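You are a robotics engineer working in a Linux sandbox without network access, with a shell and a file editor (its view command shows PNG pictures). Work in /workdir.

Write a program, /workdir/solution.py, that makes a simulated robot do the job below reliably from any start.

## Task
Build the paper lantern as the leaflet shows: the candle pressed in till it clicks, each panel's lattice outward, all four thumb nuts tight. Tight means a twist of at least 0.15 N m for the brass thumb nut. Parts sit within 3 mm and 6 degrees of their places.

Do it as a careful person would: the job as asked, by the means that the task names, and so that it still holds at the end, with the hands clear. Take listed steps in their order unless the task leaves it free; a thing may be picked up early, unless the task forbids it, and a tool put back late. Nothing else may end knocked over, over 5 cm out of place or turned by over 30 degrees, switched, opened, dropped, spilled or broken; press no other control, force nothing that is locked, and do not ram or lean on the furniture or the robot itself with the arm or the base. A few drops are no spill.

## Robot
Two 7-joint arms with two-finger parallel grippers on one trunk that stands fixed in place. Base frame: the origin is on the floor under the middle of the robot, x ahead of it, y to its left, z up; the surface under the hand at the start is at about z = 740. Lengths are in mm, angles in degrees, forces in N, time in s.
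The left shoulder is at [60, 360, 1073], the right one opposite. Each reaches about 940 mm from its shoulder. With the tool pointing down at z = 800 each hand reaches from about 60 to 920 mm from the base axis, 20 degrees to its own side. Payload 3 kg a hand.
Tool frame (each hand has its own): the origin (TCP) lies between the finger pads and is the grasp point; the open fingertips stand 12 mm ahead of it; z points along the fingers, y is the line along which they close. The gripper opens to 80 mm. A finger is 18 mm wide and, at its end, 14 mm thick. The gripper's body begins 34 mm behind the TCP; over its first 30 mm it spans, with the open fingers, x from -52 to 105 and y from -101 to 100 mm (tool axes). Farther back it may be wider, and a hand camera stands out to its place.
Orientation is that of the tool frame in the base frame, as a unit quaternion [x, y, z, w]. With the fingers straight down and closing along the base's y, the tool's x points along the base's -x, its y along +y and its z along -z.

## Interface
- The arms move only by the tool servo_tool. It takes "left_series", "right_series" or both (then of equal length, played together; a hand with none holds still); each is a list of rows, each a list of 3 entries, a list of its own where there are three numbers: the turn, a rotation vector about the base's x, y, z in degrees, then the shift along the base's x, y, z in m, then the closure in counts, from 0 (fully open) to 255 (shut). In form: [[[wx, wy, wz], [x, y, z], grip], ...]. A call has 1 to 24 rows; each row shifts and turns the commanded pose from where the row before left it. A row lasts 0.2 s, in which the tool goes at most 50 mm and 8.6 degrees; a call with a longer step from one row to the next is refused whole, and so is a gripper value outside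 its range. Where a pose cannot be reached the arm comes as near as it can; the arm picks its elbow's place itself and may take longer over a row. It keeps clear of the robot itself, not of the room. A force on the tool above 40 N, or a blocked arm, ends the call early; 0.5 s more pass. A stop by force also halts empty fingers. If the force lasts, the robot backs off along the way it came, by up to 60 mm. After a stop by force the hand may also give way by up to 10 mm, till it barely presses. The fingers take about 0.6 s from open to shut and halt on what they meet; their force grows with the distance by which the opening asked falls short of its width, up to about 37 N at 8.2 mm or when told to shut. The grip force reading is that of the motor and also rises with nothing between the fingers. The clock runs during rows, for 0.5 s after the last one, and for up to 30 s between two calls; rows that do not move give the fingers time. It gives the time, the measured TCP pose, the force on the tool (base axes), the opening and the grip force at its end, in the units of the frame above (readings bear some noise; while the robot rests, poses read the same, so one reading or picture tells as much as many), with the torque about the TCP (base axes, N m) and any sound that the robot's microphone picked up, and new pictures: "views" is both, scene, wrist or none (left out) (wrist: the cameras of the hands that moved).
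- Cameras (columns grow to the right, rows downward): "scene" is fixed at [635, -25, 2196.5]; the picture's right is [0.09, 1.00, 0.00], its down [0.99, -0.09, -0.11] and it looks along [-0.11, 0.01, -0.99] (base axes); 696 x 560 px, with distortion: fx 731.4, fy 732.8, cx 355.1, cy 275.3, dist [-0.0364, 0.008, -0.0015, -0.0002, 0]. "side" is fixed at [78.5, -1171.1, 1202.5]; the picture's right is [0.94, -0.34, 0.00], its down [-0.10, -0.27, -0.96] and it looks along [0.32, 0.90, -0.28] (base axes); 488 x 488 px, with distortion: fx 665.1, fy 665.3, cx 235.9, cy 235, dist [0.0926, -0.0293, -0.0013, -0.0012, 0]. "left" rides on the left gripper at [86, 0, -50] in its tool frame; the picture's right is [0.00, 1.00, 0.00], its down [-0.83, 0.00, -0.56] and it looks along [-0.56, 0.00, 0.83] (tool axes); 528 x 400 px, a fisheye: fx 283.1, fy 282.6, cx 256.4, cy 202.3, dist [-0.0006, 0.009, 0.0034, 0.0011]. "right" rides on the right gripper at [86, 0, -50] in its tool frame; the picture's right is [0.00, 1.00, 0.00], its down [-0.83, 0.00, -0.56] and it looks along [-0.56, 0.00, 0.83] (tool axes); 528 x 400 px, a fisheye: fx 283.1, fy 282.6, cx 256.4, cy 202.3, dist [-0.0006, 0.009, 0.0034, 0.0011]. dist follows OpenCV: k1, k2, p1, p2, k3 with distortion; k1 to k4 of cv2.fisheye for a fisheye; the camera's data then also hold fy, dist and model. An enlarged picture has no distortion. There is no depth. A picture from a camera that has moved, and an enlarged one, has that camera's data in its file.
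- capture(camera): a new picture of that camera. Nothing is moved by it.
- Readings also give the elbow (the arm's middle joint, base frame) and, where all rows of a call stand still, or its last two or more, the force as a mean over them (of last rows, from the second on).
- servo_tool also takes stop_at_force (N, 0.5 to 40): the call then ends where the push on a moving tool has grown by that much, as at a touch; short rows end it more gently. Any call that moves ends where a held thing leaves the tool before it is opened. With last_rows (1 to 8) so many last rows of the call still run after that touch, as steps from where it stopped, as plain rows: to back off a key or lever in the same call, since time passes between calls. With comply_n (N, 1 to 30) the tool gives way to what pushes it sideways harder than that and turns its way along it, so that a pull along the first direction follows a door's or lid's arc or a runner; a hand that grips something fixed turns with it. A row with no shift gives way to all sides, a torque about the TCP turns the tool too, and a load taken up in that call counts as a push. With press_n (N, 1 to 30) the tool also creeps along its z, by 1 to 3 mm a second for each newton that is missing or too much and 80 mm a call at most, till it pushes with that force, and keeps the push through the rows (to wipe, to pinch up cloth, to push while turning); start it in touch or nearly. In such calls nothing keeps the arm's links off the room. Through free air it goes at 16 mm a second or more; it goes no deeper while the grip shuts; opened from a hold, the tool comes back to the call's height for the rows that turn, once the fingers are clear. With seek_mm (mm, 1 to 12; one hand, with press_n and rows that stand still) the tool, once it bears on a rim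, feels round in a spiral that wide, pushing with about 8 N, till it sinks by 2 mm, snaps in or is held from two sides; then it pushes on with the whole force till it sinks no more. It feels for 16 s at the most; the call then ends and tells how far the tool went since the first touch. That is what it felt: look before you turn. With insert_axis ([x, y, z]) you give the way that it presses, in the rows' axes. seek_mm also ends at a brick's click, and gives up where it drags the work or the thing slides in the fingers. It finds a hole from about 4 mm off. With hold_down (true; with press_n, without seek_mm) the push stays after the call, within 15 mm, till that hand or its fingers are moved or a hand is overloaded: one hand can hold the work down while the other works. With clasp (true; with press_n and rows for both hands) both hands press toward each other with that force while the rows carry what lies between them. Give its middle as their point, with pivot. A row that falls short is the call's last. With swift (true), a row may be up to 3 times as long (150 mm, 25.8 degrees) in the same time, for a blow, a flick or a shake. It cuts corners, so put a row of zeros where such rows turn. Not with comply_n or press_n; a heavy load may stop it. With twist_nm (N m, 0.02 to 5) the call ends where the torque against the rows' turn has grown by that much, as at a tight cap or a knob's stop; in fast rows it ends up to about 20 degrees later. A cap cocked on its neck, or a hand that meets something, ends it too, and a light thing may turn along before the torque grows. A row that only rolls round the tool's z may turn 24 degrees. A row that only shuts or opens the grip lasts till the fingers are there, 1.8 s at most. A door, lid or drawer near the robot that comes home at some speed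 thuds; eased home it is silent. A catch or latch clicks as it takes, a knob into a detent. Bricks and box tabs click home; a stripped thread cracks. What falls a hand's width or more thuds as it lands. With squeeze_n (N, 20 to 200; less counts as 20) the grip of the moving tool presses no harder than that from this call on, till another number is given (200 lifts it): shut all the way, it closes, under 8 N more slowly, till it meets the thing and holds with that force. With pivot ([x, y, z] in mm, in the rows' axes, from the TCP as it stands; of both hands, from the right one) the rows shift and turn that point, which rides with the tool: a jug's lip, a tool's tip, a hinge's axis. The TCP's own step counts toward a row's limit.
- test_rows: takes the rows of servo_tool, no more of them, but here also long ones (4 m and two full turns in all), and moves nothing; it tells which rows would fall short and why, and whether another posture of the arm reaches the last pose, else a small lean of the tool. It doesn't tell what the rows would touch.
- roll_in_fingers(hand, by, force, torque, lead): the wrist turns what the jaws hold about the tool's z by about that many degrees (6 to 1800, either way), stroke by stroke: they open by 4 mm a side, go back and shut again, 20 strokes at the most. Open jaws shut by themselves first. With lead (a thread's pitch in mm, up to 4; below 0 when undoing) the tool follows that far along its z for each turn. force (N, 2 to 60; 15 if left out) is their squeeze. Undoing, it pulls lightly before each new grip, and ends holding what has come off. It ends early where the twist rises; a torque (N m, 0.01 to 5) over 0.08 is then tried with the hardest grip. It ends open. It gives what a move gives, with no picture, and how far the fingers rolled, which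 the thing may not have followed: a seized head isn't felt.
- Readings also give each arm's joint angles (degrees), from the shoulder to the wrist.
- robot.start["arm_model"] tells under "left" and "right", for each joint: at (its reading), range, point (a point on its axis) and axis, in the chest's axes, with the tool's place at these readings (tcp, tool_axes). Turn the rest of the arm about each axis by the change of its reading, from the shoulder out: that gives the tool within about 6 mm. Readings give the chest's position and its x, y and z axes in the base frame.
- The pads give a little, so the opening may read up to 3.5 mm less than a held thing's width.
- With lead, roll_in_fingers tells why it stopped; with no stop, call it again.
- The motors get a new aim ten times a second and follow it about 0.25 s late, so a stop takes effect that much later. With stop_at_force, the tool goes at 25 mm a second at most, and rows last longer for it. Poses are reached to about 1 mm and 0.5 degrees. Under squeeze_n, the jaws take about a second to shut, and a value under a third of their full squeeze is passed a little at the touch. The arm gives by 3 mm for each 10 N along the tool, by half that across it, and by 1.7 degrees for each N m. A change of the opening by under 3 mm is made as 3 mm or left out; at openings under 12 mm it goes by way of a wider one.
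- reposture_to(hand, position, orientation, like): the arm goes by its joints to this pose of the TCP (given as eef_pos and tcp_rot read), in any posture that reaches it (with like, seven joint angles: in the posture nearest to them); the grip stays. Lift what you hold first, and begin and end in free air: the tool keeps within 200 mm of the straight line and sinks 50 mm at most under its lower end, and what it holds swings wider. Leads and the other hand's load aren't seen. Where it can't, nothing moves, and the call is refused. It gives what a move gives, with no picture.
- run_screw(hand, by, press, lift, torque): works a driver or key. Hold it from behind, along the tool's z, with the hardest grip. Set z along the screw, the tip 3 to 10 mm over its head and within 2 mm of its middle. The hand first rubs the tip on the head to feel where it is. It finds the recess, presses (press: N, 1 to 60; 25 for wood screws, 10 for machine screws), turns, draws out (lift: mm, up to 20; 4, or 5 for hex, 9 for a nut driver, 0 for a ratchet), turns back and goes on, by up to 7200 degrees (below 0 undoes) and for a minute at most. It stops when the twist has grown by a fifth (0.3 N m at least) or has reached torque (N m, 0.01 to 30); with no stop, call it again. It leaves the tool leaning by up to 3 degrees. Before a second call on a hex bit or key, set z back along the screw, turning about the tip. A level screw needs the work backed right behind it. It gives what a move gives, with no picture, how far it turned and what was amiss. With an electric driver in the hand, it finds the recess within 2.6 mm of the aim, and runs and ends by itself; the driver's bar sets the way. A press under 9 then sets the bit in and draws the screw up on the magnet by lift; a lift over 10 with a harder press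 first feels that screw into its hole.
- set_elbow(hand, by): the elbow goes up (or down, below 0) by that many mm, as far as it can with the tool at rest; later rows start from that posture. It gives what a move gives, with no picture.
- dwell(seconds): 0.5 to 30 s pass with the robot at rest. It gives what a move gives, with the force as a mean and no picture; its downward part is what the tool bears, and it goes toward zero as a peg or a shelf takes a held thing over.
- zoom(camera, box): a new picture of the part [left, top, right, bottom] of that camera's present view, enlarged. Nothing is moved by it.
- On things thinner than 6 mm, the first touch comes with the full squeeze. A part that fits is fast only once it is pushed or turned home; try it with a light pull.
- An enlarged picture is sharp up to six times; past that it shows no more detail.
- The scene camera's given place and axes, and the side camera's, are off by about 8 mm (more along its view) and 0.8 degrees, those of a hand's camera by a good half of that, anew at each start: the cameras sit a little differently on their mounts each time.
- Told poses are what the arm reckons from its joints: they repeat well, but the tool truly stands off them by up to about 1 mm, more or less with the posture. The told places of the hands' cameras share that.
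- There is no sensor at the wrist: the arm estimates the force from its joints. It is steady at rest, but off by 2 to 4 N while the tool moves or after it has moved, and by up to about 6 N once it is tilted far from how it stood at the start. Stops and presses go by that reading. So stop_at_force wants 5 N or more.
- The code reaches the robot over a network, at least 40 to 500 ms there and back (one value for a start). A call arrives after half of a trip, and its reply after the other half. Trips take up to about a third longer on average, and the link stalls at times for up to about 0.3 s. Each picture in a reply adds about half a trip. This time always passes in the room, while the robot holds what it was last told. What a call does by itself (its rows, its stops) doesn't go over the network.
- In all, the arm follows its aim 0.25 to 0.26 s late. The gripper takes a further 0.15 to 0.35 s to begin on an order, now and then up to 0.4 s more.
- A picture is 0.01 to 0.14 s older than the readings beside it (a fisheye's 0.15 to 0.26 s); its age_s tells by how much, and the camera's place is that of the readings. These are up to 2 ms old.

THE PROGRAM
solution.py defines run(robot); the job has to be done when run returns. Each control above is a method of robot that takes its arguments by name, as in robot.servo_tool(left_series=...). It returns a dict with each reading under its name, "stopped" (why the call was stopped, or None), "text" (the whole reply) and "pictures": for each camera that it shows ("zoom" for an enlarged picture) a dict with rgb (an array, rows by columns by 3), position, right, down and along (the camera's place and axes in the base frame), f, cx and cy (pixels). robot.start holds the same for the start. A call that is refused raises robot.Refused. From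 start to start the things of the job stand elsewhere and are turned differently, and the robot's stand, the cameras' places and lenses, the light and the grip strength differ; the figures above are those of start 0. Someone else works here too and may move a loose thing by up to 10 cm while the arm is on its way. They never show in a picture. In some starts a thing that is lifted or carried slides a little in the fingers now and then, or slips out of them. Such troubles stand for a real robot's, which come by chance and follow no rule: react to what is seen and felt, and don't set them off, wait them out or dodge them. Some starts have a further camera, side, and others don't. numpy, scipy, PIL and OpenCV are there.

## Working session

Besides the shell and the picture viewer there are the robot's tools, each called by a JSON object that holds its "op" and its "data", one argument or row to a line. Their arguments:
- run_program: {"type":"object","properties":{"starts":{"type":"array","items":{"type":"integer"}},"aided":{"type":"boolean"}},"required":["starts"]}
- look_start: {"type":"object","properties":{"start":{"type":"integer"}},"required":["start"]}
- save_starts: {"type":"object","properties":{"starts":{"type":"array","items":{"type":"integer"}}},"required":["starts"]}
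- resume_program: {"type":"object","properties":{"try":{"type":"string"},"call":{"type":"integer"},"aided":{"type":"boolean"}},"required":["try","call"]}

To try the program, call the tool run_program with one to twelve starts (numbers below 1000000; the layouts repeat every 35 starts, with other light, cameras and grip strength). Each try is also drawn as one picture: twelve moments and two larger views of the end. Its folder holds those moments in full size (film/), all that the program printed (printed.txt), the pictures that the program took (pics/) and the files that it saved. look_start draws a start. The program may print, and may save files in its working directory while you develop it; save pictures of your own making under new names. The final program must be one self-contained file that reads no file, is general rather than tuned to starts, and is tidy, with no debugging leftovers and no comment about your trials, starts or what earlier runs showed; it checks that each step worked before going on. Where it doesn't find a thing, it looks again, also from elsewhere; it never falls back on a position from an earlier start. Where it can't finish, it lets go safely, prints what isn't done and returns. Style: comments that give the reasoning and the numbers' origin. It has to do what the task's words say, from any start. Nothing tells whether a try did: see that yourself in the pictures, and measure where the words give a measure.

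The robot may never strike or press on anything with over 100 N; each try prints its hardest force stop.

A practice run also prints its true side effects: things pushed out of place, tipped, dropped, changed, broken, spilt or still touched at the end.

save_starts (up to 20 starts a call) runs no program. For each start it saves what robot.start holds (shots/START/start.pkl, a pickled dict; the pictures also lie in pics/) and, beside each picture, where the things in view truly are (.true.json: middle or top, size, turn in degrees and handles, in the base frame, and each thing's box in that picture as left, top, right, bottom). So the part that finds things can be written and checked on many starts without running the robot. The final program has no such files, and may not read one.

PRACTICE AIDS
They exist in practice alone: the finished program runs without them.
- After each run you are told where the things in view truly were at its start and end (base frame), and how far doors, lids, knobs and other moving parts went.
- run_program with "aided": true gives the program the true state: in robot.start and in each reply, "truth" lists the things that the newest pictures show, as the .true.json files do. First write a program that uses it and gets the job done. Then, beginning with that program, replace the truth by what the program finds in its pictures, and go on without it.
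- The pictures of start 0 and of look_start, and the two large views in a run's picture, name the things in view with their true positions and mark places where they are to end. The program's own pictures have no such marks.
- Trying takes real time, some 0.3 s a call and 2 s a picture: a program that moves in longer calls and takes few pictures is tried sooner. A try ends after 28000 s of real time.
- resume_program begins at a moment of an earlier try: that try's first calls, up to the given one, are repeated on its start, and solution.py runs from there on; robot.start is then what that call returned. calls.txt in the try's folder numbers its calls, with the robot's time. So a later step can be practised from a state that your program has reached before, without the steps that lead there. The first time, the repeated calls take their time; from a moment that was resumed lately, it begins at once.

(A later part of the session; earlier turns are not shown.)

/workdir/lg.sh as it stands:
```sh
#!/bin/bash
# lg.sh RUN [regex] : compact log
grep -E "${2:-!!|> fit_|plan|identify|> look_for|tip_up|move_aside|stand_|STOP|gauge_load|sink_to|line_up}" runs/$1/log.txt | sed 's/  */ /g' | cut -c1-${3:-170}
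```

{"op": "run_program", "data": {
  "starts": [134,135,136,137,138,139,140,141,142,143,144,145]
}}

```text
start 134: the program ran to its end; ended at 1847 s after 671 calls; force stops 1, the hardest at 40 N; side effects: none; picture: runs/067_start134/film.png
truly, at the start (base frame, mm): lantern base middle [660.0, 140.0, 760.0], turned -90.0 degrees; lantern post middle [686.0, -38.0, 835.0], turned -34.0 degrees; paper panel middle [540.0, 343.0, 812.0], turned -88.0 degrees; lantern post middle [652.0, -87.0, 835.0], turned -124.0 degrees; paper panel middle [585.0, 344.0, 812.0], turned -88.0 degrees; lantern post middle [701.0, -121.0, 835.0], turned 56.0 degrees; paper panel middle [620.0, 346.0, 812.0], turned -88.0 degrees; lantern post middle [735.0, -72.0, 835.0], turned 146.0 degrees; paper panel middle [665.0, 347.0, 812.0], turned -88.0 degrees; lantern top frame middle [627.0, 582.0, 747.0], turned -161.0 degrees; candle middle [504.0, 207.0, 758.0], turned -158.0 degrees; brass thumb nut middle [571.0, -298.0, 748.0], turned -165.0 degrees; brass thumb nut middle [728.0, -251.0, 748.0], turned -145.0 degrees; brass thumb nut middle [774.0, 88.0, 748.0], turned 132.0 degrees; brass thumb nut middle [534.0, 73.0, 748.0], turned 147.0 degrees; panel stand middle [602.0, 345.0, 753.0], turned -88.0 degrees
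truly, at the end (base frame, mm): lantern base middle [433.0, -85.0, 760.0], turned -51.0 degrees; lantern post middle [349.0, -76.0, 837.0], turned -54.0 degrees; paper panel middle [395.0, -39.0, 834.0], turned -140.0 degrees; lantern post middle [441.0, -1.0, 837.0], turned -144.0 degrees; paper panel middle [471.0, -131.0, 834.0], turned 40.0 degrees; lantern post middle [424.0, -169.0, 837.0], turned 36.0 degrees; paper panel middle [479.0, -47.0, 834.0], turned 130.0 degrees; lantern post middle [517.0, -93.0, 837.0], turned 125.0 degrees; paper panel middle [386.0, -123.0, 834.0], turned -50.0 degrees; lantern top frame middle [433.0, -84.0, 907.0], turned 130.0 degrees; candle middle [433.0, -85.0, 800.0], turned -59.0 degrees; brass thumb nut middle [441.0, -1.0, 922.0], turned -151.0 degrees; brass thumb nut middle [349.0, -76.0, 922.0], turned -127.0 degrees; brass thumb nut middle [424.0, -169.0, 923.0], turned 36.0 degrees; brass thumb nut middle [517.0, -93.0, 923.0], turned 166.0 degrees
The lantern is built.
real 2534s cpu 153s sim 1847s calls 671

start 135: the program ran to its end; ended at 1819 s after 717 calls; force stops 0; side effects: none; picture: runs/067_start135/film.png
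truly, at the start (base frame, mm): lantern base middle [556.0, 15.0, 760.0], turned -92.0 degrees; lantern post middle [711.0, -138.0, 835.0], turned 6.0 degrees; paper panel middle [574.0, 203.0, 812.0], turned -81.0 degrees; lantern post middle [717.0, -198.0, 835.0], turned -84.0 degrees; paper panel middle [618.0, 210.0, 812.0], turned -81.0 degrees; lantern post middle [777.0, -192.0, 835.0], turned 96.0 degrees; paper panel middle [653.0, 215.0, 812.0], turned -81.0 degrees; lantern post middle [771.0, -132.0, 835.0], turned -174.0 degrees; paper panel middle [697.0, 222.0, 812.0], turned -81.0 degrees; lantern top frame middle [408.0, 315.0, 747.0], turned -118.0 degrees; candle middle [635.0, -373.0, 758.0], turned 155.0 degrees; brass thumb nut middle [531.0, -107.0, 748.0], turned 123.0 degrees; brass thumb nut middle [638.0, -188.0, 748.0], turned -37.0 degrees; brass thumb nut middle [708.0, 51.0, 748.0], turned -130.0 degrees; brass thumb nut middle [673.0, -66.0, 748.0], turned 39.0 degrees; post stand middle [744.0, -165.0, 754.0], turned -84.0 degrees
truly, at the end (base frame, mm): lantern base middle [394.0, -46.0, 760.0], turned -132.0 degrees; lantern post middle [398.0, -130.0, 837.0], turned 43.0 degrees; paper panel middle [353.0, -90.0, 834.0], turned -41.0 degrees; lantern post middle [309.0, -50.0, 837.0], turned -46.0 degrees; paper panel middle [434.0, -2.0, 834.0], turned 138.0 degrees; lantern post middle [478.0, -42.0, 837.0], turned 134.0 degrees; paper panel middle [438.0, -86.0, 834.0], turned 48.0 degrees; lantern post middle [390.0, 39.0, 837.0], turned -137.0 degrees; paper panel middle [349.0, -5.0, 834.0], turned -132.0 degrees; lantern top frame middle [393.0, -45.0, 907.0], turned -132.0 degrees; candle middle [394.0, -46.0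, 800.0], turned -57.0 degrees; brass thumb nut middle [478.0, -42.0, 922.0], turned 110.0 degrees; brass thumb nut middle [398.0, -130.0, 922.0], turned -36.0 degrees; brass thumb nut middle [309.0, -49.0, 922.0], turned -125.0 degrees; brass thumb nut middle [390.0, 39.0, 922.0], turned 33.0 degrees
Setback: the left arm was stopped on its way: stopped in row 5 (left hand): the held thing left the tool; the commanded pose is now the measured one
Setback: the frame has slipped from the fingers
The lantern is built.
real 2493s cpu 187s sim 1819s calls 717

start 136: the program ran to its end; ended at 1724 s after 717 calls; force stops 0; side effects: none; picture: runs/067_start136/film.png
truly, at the start (base frame, mm): lantern base middle [791.0, 99.0, 760.0], turned 12.0 degrees; lantern post middle [792.0, -45.0, 835.0], turned -2.0 degrees; paper panel middle [638.0, 295.0, 812.0], turned -86.0 degrees; lantern post middle [790.0, -105.0, 835.0], turned -92.0 degrees; paper panel middle [683.0, 298.0, 812.0], turned -86.0 degrees; lantern post middle [850.0, -108.0, 835.0], turned 88.0 degrees; paper panel middle [718.0, 301.0, 812.0], turned -86.0 degrees; lantern post middle [852.0, -48.0, 835.0], turned 178.0 degrees; paper panel middle [762.0, 304.0, 812.0], turned -86.0 degrees; lantern top frame middle [837.0, 529.0, 747.0], turned -77.0 degrees; candle middle [832.0, -196.0, 758.0], turned -2.0 degrees; brass thumb nut middle [522.0, 20.0, 748.0], turned -142.0 degrees; brass thumb nut middle [640.0, 124.0, 748.0], turned 143.0 degrees; brass thumb nut middle [743.0, -180.0, 748.0], turned -109.0 degrees; brass thumb nut middle [923.0, -251.0, 748.0], turned 98.0 degrees; panel stand middle [700.0, 299.0, 753.0], turned -86.0 degrees
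truly, at the end (base frame, mm): lantern base middle [453.0, 132.0, 760.0], turned -31.0 degrees; lantern post middle [474.0, 51.0, 838.0], turned 56.0 degrees; paper panel middle [423.0, 81.0, 835.0], turned -30.0 degrees; lantern post middle [371.0, 112.0, 837.0], turned -35.0 degrees; paper panel middle [505.0, 102.0, 835.0], turned 60.0 degrees; lantern post middle [432.0, 215.0, 837.0], turned -124.0 degrees; paper panel middle [484.0, 184.0, 834.0], turned 150.0 degrees; lantern post middle [535.0, 154.0, 838.0], turned 145.0 degrees; paper panel middle [402.0, 163.0, 834.0], turned -120.0 degrees; lantern top frame middle [453.0, 134.0, 907.0], turned -120.0 degrees; candle middle [453.0, 132.0, 800.0], turned -20.0 degrees; brass thumb nut middle [474.0, 51.0, 923.0], turned 169.0 degrees; brass thumb nut middle [370.0, 112.0, 922.0], turned 89.0 degrees; brass thumb nut middle [432.0, 215.0, 922.0], turned -52.0 degrees; brass thumb nut middle [535.0, 154.0, 923.0], turned 149.0 degrees
Setback: the frame is no longer where it was measured
The lantern is built.
real 2438s cpu 164s sim 1724s calls 717

start 137: the program ran to its end; ended at 1747 s after 679 calls; force stops 0; side effects: none; picture: runs/067_start137/film.png
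truly, at the start (base frame, mm): lantern base middle [790.0, -55.0, 760.0], turned 5.0 degrees; lantern post middle [679.0, -201.0, 835.0], turned 6.0 degrees; paper panel middle [717.0, 120.0, 812.0], turned -86.0 degrees; lantern post middle [685.0, -260.0, 835.0], turned -84.0 degrees; paper panel middle [761.0, 123.0, 812.0], turned -86.0 degrees; lantern post middle [745.0, -254.0, 835.0], turned 96.0 degrees; paper panel middle [797.0, 125.0, 812.0], turned -86.0 degrees; lantern post middle [739.0, -194.0, 835.0], turned -174.0 degrees; paper panel middle [841.0, 128.0, 812.0], turned -86.0 degrees; lantern top frame middle [576.0, 286.0, 747.0], turned -94.0 degrees; candle middle [488.0, -101.0, 758.0], turned -104.0 degrees; brass thumb nut middle [863.0, -339.0, 748.0], turned -9.0 degrees; brass thumb nut middle [810.0, -330.0, 748.0], turned -57.0 degrees; brass thumb nut middle [789.0, -465.0, 748.0], turned -126.0 degrees; brass thumb nut middle [674.0, -389.0, 748.0], turned -96.0 degrees; post stand middle [712.0, -227.0, 754.0], turned -84.0 degrees
truly, at the end (base frame, mm): lantern base middle [434.0, 45.0, 760.0], turned -41.0 degrees; lantern post middle [439.0, -40.0, 837.0], turned 45.0 degrees; paper panel middle [388.0, 84.0, 834.0], turned -130.0 degrees; lantern post middle [349.0, 39.0, 837.0], turned -44.0 degrees; paper panel middle [479.0, 5.0, 834.0], turned 49.0 degrees; lantern post middle [518.0, 51.0, 837.0], turned 135.0 degrees; paper panel middle [473.0, 90.0, 834.0], turned 140.0 degrees; lantern post middle [428.0, 129.0, 837.0], turned -135.0 degrees; paper panel middle [394.0, -1.0, 834.0], turned -41.0 degrees; lantern top frame middle [434.0, 46.0, 907.0], turned -131.0 degrees; candle middle [434.0, 45.0, 800.0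], turned -64.0 degrees; brass thumb nut middle [439.0, -39.0, 923.0], turned 44.0 degrees; brass thumb nut middle [518.0, 51.0, 923.0], turned -2.0 degrees; brass thumb nut middle [349.0, 39.0, 922.0], turned -77.0 degrees; brass thumb nut middle [428.0, 129.0, 922.0], turned -56.0 degrees
Setback: the base is no longer where it was measured
The lantern is built.
real 2281s cpu 102s sim 1747s calls 679

start 138: the program ran to its end; ended at 1786 s after 775 calls; force stops 0; side effects: none; picture: runs/067_start138/film.png
truly, at the start (base frame, mm): lantern base middle [575.0, -106.0, 760.0], turned -86.0 degrees; lantern post middle [710.0, -230.0, 835.0], turned 12.0 degrees; paper panel middle [587.0, 71.0, 812.0], turned -66.0 degrees; lantern post middle [723.0, -288.0, 835.0], turned -78.0 degrees; paper panel middle [627.0, 89.0, 812.0], turned -66.0 degrees; lantern post middle [782.0, -275.0, 835.0], turned 102.0 degrees; paper panel middle [659.0, 104.0, 812.0], turned -66.0 degrees; lantern post middle [769.0, -217.0, 835.0], turned -168.0 degrees; paper panel middle [700.0, 122.0, 812.0], turned -66.0 degrees; lantern top frame middle [741.0, 329.0, 747.0], turned 15.0 degrees; candle middle [754.0, -110.0, 758.0], turned -68.0 degrees; brass thumb nut middle [605.0, -250.0, 748.0], turned 12.0 degrees; brass thumb nut middle [860.0, -311.0, 748.0], turned -148.0 degrees; brass thumb nut middle [584.0, -313.0, 748.0], turned -44.0 degrees; brass thumb nut middle [815.0, -374.0, 748.0], turned 18.0 degrees; panel stand middle [643.0, 97.0, 753.0], turned -66.0 degrees
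truly, at the end (base frame, mm): lantern base middle [465.0, -125.0, 760.0], turned -50.0 degrees; lantern post middle [457.0, -210.0, 837.0], turned 35.0 degrees; paper panel middle [418.0, -164.0, 834.0], turned -50.0 degrees; lantern post middle [380.0, -118.0, 837.0], turned -55.0 degrees; paper panel middle [503.0, -172.0, 834.0], turned 41.0 degrees; lantern post middle [549.0, -133.0, 837.0], turned 125.0 degrees; paper panel middle [511.0, -87.0, 834.0], turned 130.0 degrees; lantern post middle [473.0, -41.0, 837.0], turned -144.0 degrees; paper panel middle [426.0, -80.0, 834.0], turned -140.0 degrees; lantern top frame middle [465.0, -125.0, 907.0], turned -50.0 degrees; candle middle [465.0, -125.0, 800.0], turned -45.0 degrees; brass thumb nut middle [549.0, -133.0, 922.0], turned 34.0 degrees; brass thumb nut middle [457.0, -210.0, 922.0], turned -124.0 degrees; brass thumb nut middle [380.0, -118.0, 922.0], turned -27.0 degrees; brass thumb nut middle [473.0, -41.0, 922.0], turned 49.0 degrees
The lantern is built.
real 2557s cpu 108s sim 1786s calls 775

start 139: the program ran to its end; ended at 617 s after 238 calls; force stops 0; side effects: none; picture: runs/067_start139/film.png
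truly, at the start (base frame, mm): lantern base middle [538.0, 82.0, 760.0], turned 167.0 degrees; lantern post middle [825.0, -36.0, 835.0], turned -12.0 degrees; paper panel middle [591.0, 347.0, 812.0], turned -95.0 degrees; lantern post middle [813.0, -95.0, 835.0], turned -102.0 degrees; paper panel middle [635.0, 343.0, 812.0], turned -95.0 degrees; lantern post middle [871.0, -107.0, 835.0], turned 78.0 degrees; paper panel middle [671.0, 340.0, 812.0], turned -95.0 degrees; lantern post middle [884.0, -49.0, 835.0], turned 168.0 degrees; paper panel middle [715.0, 336.0, 812.0], turned -95.0 degrees; lantern top frame middle [695.0, 571.0, 747.0], turned -109.0 degrees; candle middle [854.0, 303.0, 758.0], turned -127.0 degrees; brass thumb nut middle [655.0, -149.0, 748.0], turned -70.0 degrees; brass thumb nut middle [706.0, -134.0, 748.0], turned 178.0 degrees; brass thumb nut middle [843.0, 125.0, 748.0], turned 46.0 degrees; brass thumb nut middle [675.0, 46.0, 748.0], turned -147.0 degrees
truly, at the end (base frame, mm): lantern base middle [495.0, 95.0, 760.0], turned 148.0 degrees; lantern post middle [514.0, 12.0, 837.0], turned 59.0 degrees; paper panel middle [591.0, 347.0, 812.0], turned -95.0 degrees; lantern post middle [475.0, 177.0, 837.0], turned -122.0 degrees; paper panel middle [635.0, 343.0, 812.0], turned -95.0 degrees; lantern post middle [413.0, 75.0, 837.0], turned -31.0 degrees; paper panel middle [671.0, 340.0, 812.0], turned -95.0 degrees; lantern post middle [884.0, -49.0, 835.0], turned 168.0 degrees; paper panel middle [715.0, 336.0, 812.0], turned -95.0 degrees; lantern top frame middle [695.0, 571.0, 747.0], turned -109.0 degrees; candle middle [495.0, 95.0, 800.0], turned -132.0 degrees; brass thumb nut middle [655.0, -149.0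, 748.0], turned -70.0 degrees; brass thumb nut middle [706.0, -134.0, 748.0], turned 178.0 degrees; brass thumb nut middle [843.0, 125.0, 748.0], turned 46.0 degrees; brass thumb nut middle [675.0, 46.0, 748.0], turned -147.0 degrees
Setback: no grip takes the post to its place
Setback: no grip takes the post to its place
Setback: no grip takes the post to its place
Setback: no grip takes the post to its place
Setback: no grip takes the post to its place
Setback: no grip takes the post to its place
Setback: no grip takes the post to its place
Setback: no grip takes the post to its place
Setback: no grip takes the post to its place
Setback: no grip takes the post to its place
Setback: no grip takes the post to its place
Setback: no grip takes the post to its place
Setback: no grip takes the post to its place
Setback: no grip takes the post to its place
Setback: no grip takes the post to its place
Setback: no grip takes the post to its place
Setback: no grip takes the post to its place
Setback: no grip takes the post to its place
Giving up: a step failed again and again
Not done, left to fit: 1 of 4 posts, 4 of 4 panels, 1 of 1 top frame, 4 of 4 thumb nuts
real 843s cpu 208s sim 617s calls 238

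start 140: the program ran to its end; ended at 1658 s after 574 calls; force stops 0; side effects: none; picture: runs/067_start140/film.png
truly, at the start (base frame, mm): lantern base middle [503.0, -68.0, 760.0], turned 88.0 degrees; lantern post middle [644.0, -164.0, 835.0], turned 16.0 degrees; paper panel middle [642.0, 225.0, 812.0], turned -100.0 degrees; lantern post middle [660.0, -221.0, 835.0], turned -74.0 degrees; paper panel middle [686.0, 217.0, 812.0], turned -100.0 degrees; lantern post middle [718.0, -205.0, 835.0], turned 106.0 degrees; paper panel middle [721.0, 211.0, 812.0], turned -100.0 degrees; lantern post middle [701.0, -147.0, 835.0], turned -164.0 degrees; paper panel middle [764.0, 204.0, 812.0], turned -100.0 degrees; lantern top frame middle [440.0, 354.0, 747.0], turned -92.0 degrees; candle middle [461.0, -413.0, 758.0], turned -143.0 degrees; brass thumb nut middle [752.0, 6.0, 748.0], turned -92.0 degrees; brass thumb nut middle [545.0, -182.0, 748.0], turned -176.0 degrees; brass thumb nut middle [671.0, -336.0, 748.0], turned -168.0 degrees; brass thumb nut middle [697.0, -45.0, 748.0], turned 90.0 degrees; panel stand middle [703.0, 214.0, 753.0], turned -100.0 degrees
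truly, at the end (base frame, mm): lantern base middle [469.0, -17.0, 760.0], turned 46.0 degrees; lantern post middle [472.0, -102.0, 837.0], turned 43.0 degrees; paper panel middle [428.0, -61.0, 834.0], turned -43.0 degrees; lantern post middle [385.0, -20.0, 837.0], turned -47.0 degrees; paper panel middle [513.0, -59.0, 834.0], turned 47.0 degrees; lantern post middle [555.0, -15.0, 837.0], turned 132.0 degrees; paper panel middle [510.0, 26.0, 834.0], turned 137.0 degrees; lantern post middle [467.0, 67.0, 837.0], turned -137.0 degrees; paper panel middle [426.0, 24.0, 834.0], turned -133.0 degrees; lantern top frame middle [470.0, -17.0, 907.0], turned -133.0 degrees; candle middle [469.0, -17.0, 800.0], turned -45.0 degrees; brass thumb nut middle [385.0, -19.0, 922.0], turned -164.0 degrees; brass thumb nut middle [472.0, -102.0, 922.0], turned 122.0 degrees; brass thumb nut middle [467.0, 67.0, 922.0], turned -115.0 degrees; brass thumb nut middle [555.0, -15.0, 922.0], turned 16.0 degrees
The lantern is built.
real 2351s cpu 108s sim 1658s calls 574

start 141: the program ran to its end; ended at 1517 s after 613 calls; force stops 0; side effects: none; picture: runs/067_start141/film.png
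truly, at the start (base frame, mm): lantern base middle [646.0, 29.0, 760.0], turned 161.0 degrees; lantern post middle [670.0, -110.0, 835.0], turned 0.0 degrees; paper panel middle [631.0, 230.0, 812.0], turned -96.0 degrees; lantern post middle [670.0, -170.0, 835.0], turned -90.0 degrees; paper panel middle [675.0, 225.0, 812.0], turned -96.0 degrees; lantern post middle [730.0, -170.0, 835.0], turned 90.0 degrees; paper panel middle [711.0, 221.0, 812.0], turned -96.0 degrees; lantern post middle [730.0, -110.0, 835.0], turned -180.0 degrees; paper panel middle [755.0, 216.0, 812.0], turned -96.0 degrees; lantern top frame middle [470.0, 339.0, 747.0], turned 127.0 degrees; candle middle [667.0, -292.0, 758.0], turned 145.0 degrees; brass thumb nut middle [741.0, -234.0, 748.0], turned -89.0 degrees; brass thumb nut middle [526.0, -115.0, 748.0], turned -71.0 degrees; brass thumb nut middle [863.0, -302.0, 748.0], turned 87.0 degrees; brass thumb nut middle [393.0, -196.0, 748.0], turned 97.0 degrees; post stand middle [700.0, -140.0, 754.0], turned -90.0 degrees
truly, at the end (base frame, mm): lantern base middle [444.0, 50.0, 760.0], turned 142.0 degrees; lantern post middle [360.0, 40.0, 837.0], turned -43.0 degrees; paper panel middle [407.0, 3.0, 834.0], turned -38.0 degrees; lantern post middle [454.0, -34.0, 837.0], turned 48.0 degrees; paper panel middle [491.0, 12.0, 834.0], turned 52.0 degrees; lantern post middle [434.0, 134.0, 837.0], turned -132.0 degrees; paper panel middle [482.0, 97.0, 834.0], turned 142.0 degrees; lantern post middle [528.0, 59.0, 837.0], turned 138.0 degrees; paper panel middle [397.0, 87.0, 834.0], turned -128.0 degrees; lantern top frame middle [445.0, 50.0, 907.0], turned 51.0 degrees; candle middle [444.0, 50.0, 800.0], turned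 157.0 degrees; brass thumb nut middle [528.0, 59.0, 922.0], turned -147.0 degrees; brass thumb nut middle [434.0, 134.0, 922.0], turned -139.0 degrees; brass thumb nut middle [360.0, 40.0, 922.0], turned 126.0 degrees; brass thumb nut middle [454.0, -34.0, 922.0], turned 45.0 degrees
The lantern is built.
real 2167s cpu 122s sim 1517s calls 613

start 142: the program ran to its end; ended at 1575 s after 610 calls; force stops 0; side effects: none; picture: runs/067_start142/film.png
truly, at the start (base frame, mm): lantern base middle [575.0, 37.0, 760.0], turned 66.0 degrees; lantern post middle [670.0, -110.0, 835.0], turned 0.0 degrees; paper panel middle [505.0, 226.0, 812.0], turned -66.0 degrees; lantern post middle [670.0, -170.0, 835.0], turned -90.0 degrees; paper panel middle [546.0, 244.0, 812.0], turned -66.0 degrees; lantern post middle [730.0, -170.0, 835.0], turned 90.0 degrees; paper panel middle [578.0, 258.0, 812.0], turned -66.0 degrees; lantern post middle [730.0, -110.0, 835.0], turned 180.0 degrees; paper panel middle [619.0, 276.0, 812.0], turned -66.0 degrees; lantern top frame middle [613.0, 446.0, 747.0], turned -176.0 degrees; candle middle [588.0, -229.0, 758.0], turned 86.0 degrees; brass thumb nut middle [808.0, -286.0, 748.0], turned 84.0 degrees; brass thumb nut middle [763.0, -242.0, 748.0], turned -60.0 degrees; brass thumb nut middle [616.0, -100.0, 748.0], turned -91.0 degrees; brass thumb nut middle [515.0, -181.0, 748.0], turned 70.0 degrees; panel stand middle [562.0, 251.0, 753.0], turned -66.0 degrees
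truly, at the end (base frame, mm): lantern base middle [440.0, -11.0, 760.0], turned 46.0 degrees; lantern post middle [355.0, -12.0, 837.0], turned -48.0 degrees; paper panel middle [398.0, -54.0, 834.0], turned -44.0 degrees; lantern post middle [441.0, -95.0, 837.0], turned 42.0 degrees; paper panel middle [482.0, 32.0, 834.0], turned 137.0 degrees; lantern post middle [439.0, 74.0, 837.0], turned -137.0 degrees; paper panel middle [483.0, -53.0, 834.0], turned 46.0 degrees; lantern post middle [525.0, -10.0, 837.0], turned 131.0 degrees; paper panel middle [397.0, 31.0, 834.0], turned -134.0 degrees; lantern top frame middle [441.0, -10.0, 907.0], turned 136.0 degrees; candle middle [440.0, -11.0, 800.0], turned 149.0 degrees; brass thumb nut middle [355.0, -12.0, 922.0], turned 130.0 degrees; brass thumb nut middle [441.0, -95.0, 923.0], turned -114.0 degrees; brass thumb nut middle [439.0, 74.0, 923.0], turned -39.0 degrees; brass thumb nut middle [525.0, -10.0, 923.0], turned -3.0 degrees
The lantern is built.
real 2227s cpu 111s sim 1575s calls 610

start 143: the program ran to its end; ended at 1730 s after 715 calls; force stops 0; side effects: none; picture: runs/067_start143/film.png
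truly, at the start (base frame, mm): lantern base middle [717.0, -70.0, 760.0], turned -6.0 degrees; lantern post middle [677.0, -214.0, 835.0], turned -19.0 degrees; paper panel middle [643.0, 137.0, 812.0], turned -90.0 degrees; lantern post middle [657.0, -271.0, 835.0], turned -109.0 degrees; paper panel middle [687.0, 137.0, 812.0], turned -90.0 degrees; lantern post middle [714.0, -290.0, 835.0], turned 71.0 degrees; paper panel middle [723.0, 137.0, 812.0], turned -90.0 degrees; lantern post middle [734.0, -234.0, 835.0], turned 161.0 degrees; paper panel middle [767.0, 138.0, 812.0], turned -90.0 degrees; lantern top frame middle [567.0, 322.0, 747.0], turned 172.0 degrees; candle middle [738.0, -418.0, 758.0], turned 5.0 degrees; brass thumb nut middle [921.0, -242.0, 748.0], turned 136.0 degrees; brass thumb nut middle [462.0, -82.0, 748.0], turned -16.0 degrees; brass thumb nut middle [804.0, -245.0, 748.0], turned -56.0 degrees; brass thumb nut middle [581.0, -190.0, 748.0], turned 74.0 degrees; post stand middle [696.0, -252.0, 754.0], turned -109.0 degrees
truly, at the end (base frame, mm): lantern base middle [444.0, 49.0, 760.0], turned -39.0 degrees; lantern post middle [360.0, 40.0, 837.0], turned -42.0 degrees; paper panel middle [407.0, 2.0, 834.0], turned -38.0 degrees; lantern post middle [453.0, -35.0, 837.0], turned 48.0 degrees; paper panel middle [491.0, 11.0, 834.0], turned 51.0 degrees; lantern post middle [435.0, 133.0, 837.0], turned -133.0 degrees; paper panel middle [482.0, 95.0, 834.0], turned 142.0 degrees; lantern post middle [529.0, 58.0, 837.0], turned 137.0 degrees; paper panel middle [397.0, 86.0, 834.0], turned -128.0 degrees; lantern top frame middle [444.0, 50.0, 907.0], turned 141.0 degrees; candle middle [444.0, 49.0, 800.0],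 turned -23.0 degrees; brass thumb nut middle [529.0, 58.0, 922.0], turned 180.0 degrees; brass thumb nut middle [360.0, 40.0, 922.0], turned -68.0 degrees; brass thumb nut middle [435.0, 133.0, 922.0], turned 7.0 degrees; brass thumb nut middle [453.0, -35.0, 922.0], turned 30.0 degrees
Setback: the frame is no longer where it was measured
Setback: the nut did not lie in the fingers as it should
The lantern is built.
real 2435s cpu 162s sim 1730s calls 715

start 144: the program ran to its end; ended at 2069 s after 917 calls; force stops 0; side effects: none; picture: runs/067_start144/film.png
truly, at the start (base frame, mm): lantern base middle [557.0, -55.0, 760.0], turned -169.0 degrees; lantern post middle [727.0, -161.0, 835.0], turned -13.0 degrees; paper panel middle [694.0, 126.0, 812.0], turned -83.0 degrees; lantern post middle [713.0, -219.0, 835.0], turned -103.0 degrees; paper panel middle [737.0, 131.0, 812.0], turned -83.0 degrees; lantern post middle [771.0, -233.0, 835.0], turned 77.0 degrees; paper panel middle [773.0, 136.0, 812.0], turned -83.0 degrees; lantern post middle [785.0, -175.0, 835.0], turned 167.0 degrees; paper panel middle [817.0, 142.0, 812.0], turned -83.0 degrees; lantern top frame middle [661.0, 407.0, 747.0], turned 66.0 degrees; candle middle [569.0, -352.0, 758.0], turned 116.0 degrees; brass thumb nut middle [634.0, -365.0, 748.0], turned -44.0 degrees; brass thumb nut middle [613.0, -255.0, 748.0], turned 126.0 degrees; brass thumb nut middle [436.0, -101.0, 748.0], turned -139.0 degrees; brass thumb nut middle [691.0, -368.0, 748.0], turned -20.0 degrees; post stand middle [749.0, -197.0, 754.0], turned -103.0 degrees
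truly, at the end (base frame, mm): lantern base middle [494.0, 73.0, 760.0], turned 147.0 degrees; lantern post middle [411.0, 55.0, 837.0], turned -37.0 degrees; paper panel middle [462.0, 23.0, 834.0], turned -32.0 degrees; lantern post middle [512.0, -9.0, 837.0], turned 54.0 degrees; paper panel middle [526.0, 124.0, 834.0], turned 148.0 degrees; lantern post middle [476.0, 156.0, 837.0], turned -127.0 degrees; paper panel middle [545.0, 41.0, 834.0], turned 58.0 degrees; lantern post middle [577.0, 91.0, 837.0], turned 143.0 degrees; paper panel middle [443.0, 106.0, 834.0], turned -122.0 degrees; lantern top frame middle [495.0, 74.0, 907.0], turned 58.0 degrees; candle middle [494.0, 73.0, 800.0], turned 159.0 degrees; brass thumb nut middle [411.0, 55.0, 922.0], turned 52.0 degrees; brass thumb nut middle [476.0, 156.0, 922.0], turned -170.0 degrees; brass thumb nut middle [512.0, -9.0, 922.0], turned 174.0 degrees; brass thumb nut middle [577.0, 91.0, 922.0], turned -25.0 degrees
Setback: the nut has slipped from the fingers
Setback: the nut has slipped from the fingers
Setback: the nut has slipped from the fingers
Setback: the fingers closed to 37.1 mm, not on the nut
Setback: the nut has slipped from the fingers
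The lantern is built.
real 2771s cpu 273s sim 2069s calls 917

start 145: the program ran to its end; ended at 2192 s after 1075 calls; force stops 0; side effects: none; picture: runs/067_start145/film.png
truly, at the start (base frame, mm): lantern base middle [723.0, -10.0, 760.0], turned -176.0 degrees; lantern post middle [728.0, -172.0, 835.0], turned 11.0 degrees; paper panel middle [646.0, 167.0, 812.0], turned -88.0 degrees; lantern post middle [740.0, -231.0, 835.0], turned -79.0 degrees; paper panel middle [690.0, 169.0, 812.0], turned -88.0 degrees; lantern post middle [799.0, -219.0, 835.0], turned 101.0 degrees; paper panel middle [726.0, 170.0, 812.0], turned -88.0 degrees; lantern post middle [787.0, -160.0, 835.0], turned -169.0 degrees; paper panel middle [770.0, 172.0, 812.0], turned -88.0 degrees; lantern top frame middle [830.0, 364.0, 747.0], turned 85.0 degrees; candle middle [582.0, -377.0, 758.0], turned 77.0 degrees; brass thumb nut middle [838.0, 24.0, 748.0], turned 150.0 degrees; brass thumb nut middle [804.0, -365.0, 748.0], turned -28.0 degrees; brass thumb nut middle [891.0, -297.0, 748.0], turned -92.0 degrees; brass thumb nut middle [584.0, -216.0, 748.0], turned 148.0 degrees; post stand middle [764.0, -195.0, 754.0], turned -79.0 degrees
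truly, at the end (base frame, mm): lantern base middle [486.0, -55.0, 760.0], turned -136.0 degrees; lantern post middle [484.0, -140.0, 837.0], turned 40.0 degrees; paper panel middle [442.0, -97.0, 834.0], turned -45.0 degrees; lantern post middle [401.0, -54.0, 837.0], turned -50.0 degrees; paper panel middle [527.0, -98.0, 834.0], turned 45.0 degrees; lantern post middle [571.0, -56.0, 837.0], turned 130.0 degrees; paper panel middle [528.0, -13.0, 834.0], turned 135.0 degrees; lantern post middle [487.0, 30.0, 837.0], turned -139.0 degrees; paper panel middle [443.0, -12.0, 834.0], turned -135.0 degrees; lantern top frame middle [486.0, -54.0, 907.0], turned 44.0 degrees; candle middle [486.0, -55.0, 800.0], turned 148.0 degrees; brass thumb nut middle [484.0, -140.0, 922.0], turned 66.0 degrees; brass thumb nut middle [487.0, 30.0, 922.0], turned 10.0 degrees; brass thumb nut middle [571.0, -56.0, 922.0], turned -72.0 degrees; brass thumb nut middle [401.0, -54.0, 922.0], turned -175.0 degrees
Setback: the fingers closed to 37.0 mm, not on the nut
Setback: the nut did not lie in the fingers as it should
The lantern is built.
real 3151s cpu 232s sim 2192s calls 1075
```

```bash
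cd /workdir; ./lg.sh 067_start139 '!!|> fit_|plan|choose|test_rows|joints|drag|rake|make_way' 230 | head -44; for r in 144 145; do echo == $r; n=$(grep -n "closed to 37" runs/067_start$r/log.txt | head -1 | cut -d: -f1); sed -n "$((n-7)),$((n+4))p" runs/067_start$r/log.txt | sed 's/  */ /g' | cut -c1-200; done; echo == 134; grep -B8 -A4 "passed its limit" runs/067_start134/log.txt | sed 's/  */ /g' | cut -c1-200
```

```text
 43 84 joints [ -14 46 77 94 -46 78 -154] [-45 -30 13 140 7 69 -36]
 43 84 > make_way 
 43 84 joints [ -14 46 77 94 -46 78 -154] [-45 -30 13 140 7 69 -36]
 43 84 choose_work_spot => (495.0 95.0 740.0|-31.3 0.0 0.0)
 47 122 plan => left base(537.7 82.1 740.0|-13.0 0.0 0.0) grip(0.0 0.0 43.0|135.0 0.0 180.0)c0.0 seat(495.0 95.0 740.0|-31.3 0.0 0.0)
 89 213 joints [-32 -29 1 140 0 69 -31] [-45 -30 13 140 6 69 -36]
 89 213 > fit_candle 
 92 220 !! plan no grip takes the candle to its place
 93 220 plan => left candle(837.9 280.3 758.0|53.3 90.0 0.0) grip(-1.0 -0.0 10.5|180.0 -90.0 0.0)c2.1 seat(432.2 623.6 758.0|128.8 90.0 0.0)
 109 255 joints [-32 -29 1 140 0 69 -31] [-40 -9 4 143 2 46 -89]
 109 255 > fit_candle 
 112 259 plan => left candle(433.8 625.0 758.0|128.7 90.0 0.0) grip(-1.0 0.0 35.0|180.0 45.0 180.0)c0.0 seat(494.7 95.1 772.5|43.3 0.0 0.0)
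 140 314 joints [-32 -29 1 140 0 69 -31] [-31 0 62 132 0 47 0]
 140 314 > fit_post 
 142 318 plan => right post(812.3 -96.5 768.0|-10.6 -0.1 0.1) grip(0.0 0.0 122.0|180.0 8.0 180.0)c1.0 seat(514.9 12.5 770.0|58.4 0.0 0.0)
 146 325 plan => right post(812.9 -94.6 768.0|-102.1 0.0 -0.0) grip(0.0 0.0 122.0|-0.0 8.0 180.0)c1.0 seat(475.6 177.6 770.0|-121.6 0.0 0.0)
 170 364 joints [ 14 30 44 102 -26 49 9] [-48 -30 15 140 8 69 -38]
 170 364 > fit_post 
 171 364 plan => right post(824.9 -36.0 768.0|-12.2 -0.0 0.1) grip(0.0 0.0 122.0|180.0 16.0 180.0)c2.0 seat(514.1 12.1 770.0|58.3 0.0 0.0)
 191 399 joints [-15 12 53 129 -7 29 -16] [-48 -30 15 140 8 69 -38]
 191 399 > fit_post 
 192 399 plan => right post(871.2 -107.5 768.0|-12.8 0.1 0.1) grip(0.0 0.0 122.0|-0.0 -24.0 180.0)c3.0 seat(412.8 75.7 770.0|-31.5 0.0 0.0)
 196 405 plan => right post(870.6 -106.6 768.0|78.1 -0.1 0.2) grip(0.0 0.0 122.0|-90.0 -24.0 -180.0)c3.0 seat(412.8 75.7 770.0|-31.5 0.0 0.0)
 214 437 joints [ 12 29 47 100 -20 85 7] [-48 -30 15 140 8 69 -38]
 214 437 > fit_post 
 215 437 plan => right post(883.7 -47.8 768.0|-12.3 0.0 -0.0) grip(0.0 0.0 122.0|180.0 40.0 180.0)c5.0 seat(577.6 114.7 770.0|148.5 0.0 0.0)
 219 453 test_rows right hand would fall short: row 12, 13, 14, 15, 16 (row 12: joint 2, 7 at its end (1 is at the shoulder); short by 38.0 mm and 35.0 degrees; another posture of the arm reaches the last pose)
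 219 453 !! plan no grip takes the post to its place
 219 453 !! fit_post no grip takes the post to its place
 220 456 joints [ 19 58 8 52 -44 42 60] [-48 -30 15 140 8 69 -38]
 220 456 > fit_post 
 221 456 test_rows right hand would fall short: row 12, 13, 14, 15, 16 (row 12: joint 7 at its end (1 is at the shoulder); short by 37.0 mm and 35.0 degrees; another posture of the arm reaches the last pose)
 221 456 !! plan no grip takes the post to its place
 221 456 !! fit_post no grip takes the post to its place
 221 456 joints [ 19 58 8 52 -44 42 60] [-48 -30 15 140 8 69 -38]
 221 456 > fit_post 
 222 456 test_rows right hand would fall short: row 12, 13, 14, 15, 16 (row 12: joint 7 at its end (1 is at the shoulder); short by 37.0 mm and 35.0 degrees; another posture of the arm reaches the last pose)
 222 456 !! plan no grip takes the post to its place
 222 456 !! fit_post no grip takes the post to its place
 222 456 joints [ 19 58 8 52 -44 42 60] [-48 -30 15 140 8 69 -38]
 222 456 > fit_post 
 223 456 test_rows right hand would fall short: row 12, 13, 14, 15, 16 (row 12: joint 7 at its end (1 is at the shoulder); short by 37.0 mm and 35.0 degrees; another posture of the arm reaches the last pose)
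 223 456 !! plan no grip takes the post to its place
 223 456 !! fit_post no grip takes the post to its place
== 144
 466 848 joints [ -5 34 10 84 -6 64 -125] [-18 -30 -11 140 -6 69 -25]
 466 848 > fit_nut 
 467 848 plan => right nut(613.2 -257.1 740.0|2.6 0.0 0.0) grip(0.0 0.0 18.5|-165.0 0.0 -180.0)c0.1 seat(478.5 156.3 914.0|87.0 0.0 0.0)
 470 867 fit 1 nut:1.00 | nut(-0.3 0.9 -0.8|1.5 0.0 0.0) 
 470 867 > grasp right nut(612.8 -256.3 740.0|4.1 0.0 0.0) grip(0.0 0.0 18.5|-165.0 0.0 -180.0)c0.1
 472 870 steer 2 miss [ 0.21 0.22 -0.29] lag [-0.46 0.43 -1.02] q7 -8.9 -8 stretch 482
 474 873 shut 0.0 28.4
 475 874 !! grasp the fingers closed to 37.1 mm, not on the nut
 476 878 joints [ 12 8 -1 122 0 50 -9] [-18 -30 -11 140 -6 69 -25]
 476 878 > fit_nut 
 477 878 plan => right nut(612.8 -256.3 740.0|4.1 0.0 0.0) grip(0.0 0.0 18.5|-150.0 0.0 -180.0)c0.1 seat(478.5 156.3 914.0|87.0 0.0 0.0)
 480 889 fit 1 nut:0.00 | nut(0.0 0.0 0.0|0.0 0.0 0.0) f480_43
== 145
 510 958 > move_aside 
 511 958 plan => right nut(580.8 -216.3 740.0|-9.0 0.0 0.0) grip(0.0 0.0 16.0|-60.0 10.0 180.0)c1.2 seat(585.0 -425.0 740.0|-31.5 0.0 0.0)
 514 973 fit 1 nut:0.96 | nut(2.0 0.5 -0.5|-7.6 0.0 0.0) 
 515 973 plan => right nut(582.9 -216.2 740.0|-16.6 0.0 0.0) grip(0.0 0.0 16.0|-60.0 10.0 180.0)c1.2 seat(585.0 -425.0 740.0|-39.0 0.0 0.0)
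 516 986 > grasp right nut(582.9 -216.2 740.0|-16.6 0.0 0.0) grip(0.0 0.0 16.0|-60.0 10.0 180.0)c1.2
 518 989 steer 2 miss [-0.33 -0.1 0.11] lag [ 1.19 0.96 -1. ] q7 -101.8 -88 stretch 465
 520 993 shut 0.0 21.3
 521 994 !! grasp the fingers closed to 37.0 mm, not on the nut
 522 998 joints [ 1 5 12 126 12 49 -98] [-22 -29 -7 140 -4 69 -27]
 522 998 > fit_nut 
 522 998 !! plan no grip takes the nut to its place
 522 998 > move_aside 
== 134
 132 321 sink_to right (433.2 -83.1 802.5|-64.7 44.7 -179.7) 6 => 10.58
 133 323 touch stopped in row 7 ( F [2.4, 2.0, 4.1] T [-0.46, 0.09, 0.19] o 35.5
 133 323 sink_to right (433.2 -83.1 802.5|-64.7 44.7 -179.7) 16 => 5.28
 133 323 lower => True
 133 323 > release right candle(434.2 -84.4 772.8|115.1 -0.2 0.0) seat(433.4 -83.7 772.5|115.1 0.0 0.0)
 135 327 > press_candle right candle(433.4 -83.7 772.5|115.1 0.0 0.0)
 139 336 fit 1 candle:0.98 base:0.68 | base(-1.9 0.2 1.0|-0.1 0.0 0.0) candle(-0.5 0.9 1.0|-0.1 0.1 0.4) 
 140 338 steer 1 miss [-0.15 0.77 -0.1 ] lag [0.22 0.42 0.26] q7 -22.4 0 stretch 376
 141 341 STOP stopped in row 11 (right hand): the force on the tool passed its limit at 40 N (the readings are from after the stop); the commanded pose is now the measured one heard snap
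 141 341 sink_to right (433.1 -84.2 823.5|-143.5 0.0 -180.0) 18 30 => 15.80
 145 354 reposture right (400.0 -560.0 1120.0|180.0 0.0 180.0) => None
 145 354 joints [-31 -29 1 140 0 69 -31] [-13 -30 -15 140 -8 69 -23]
 145 354 > fit_post 
```

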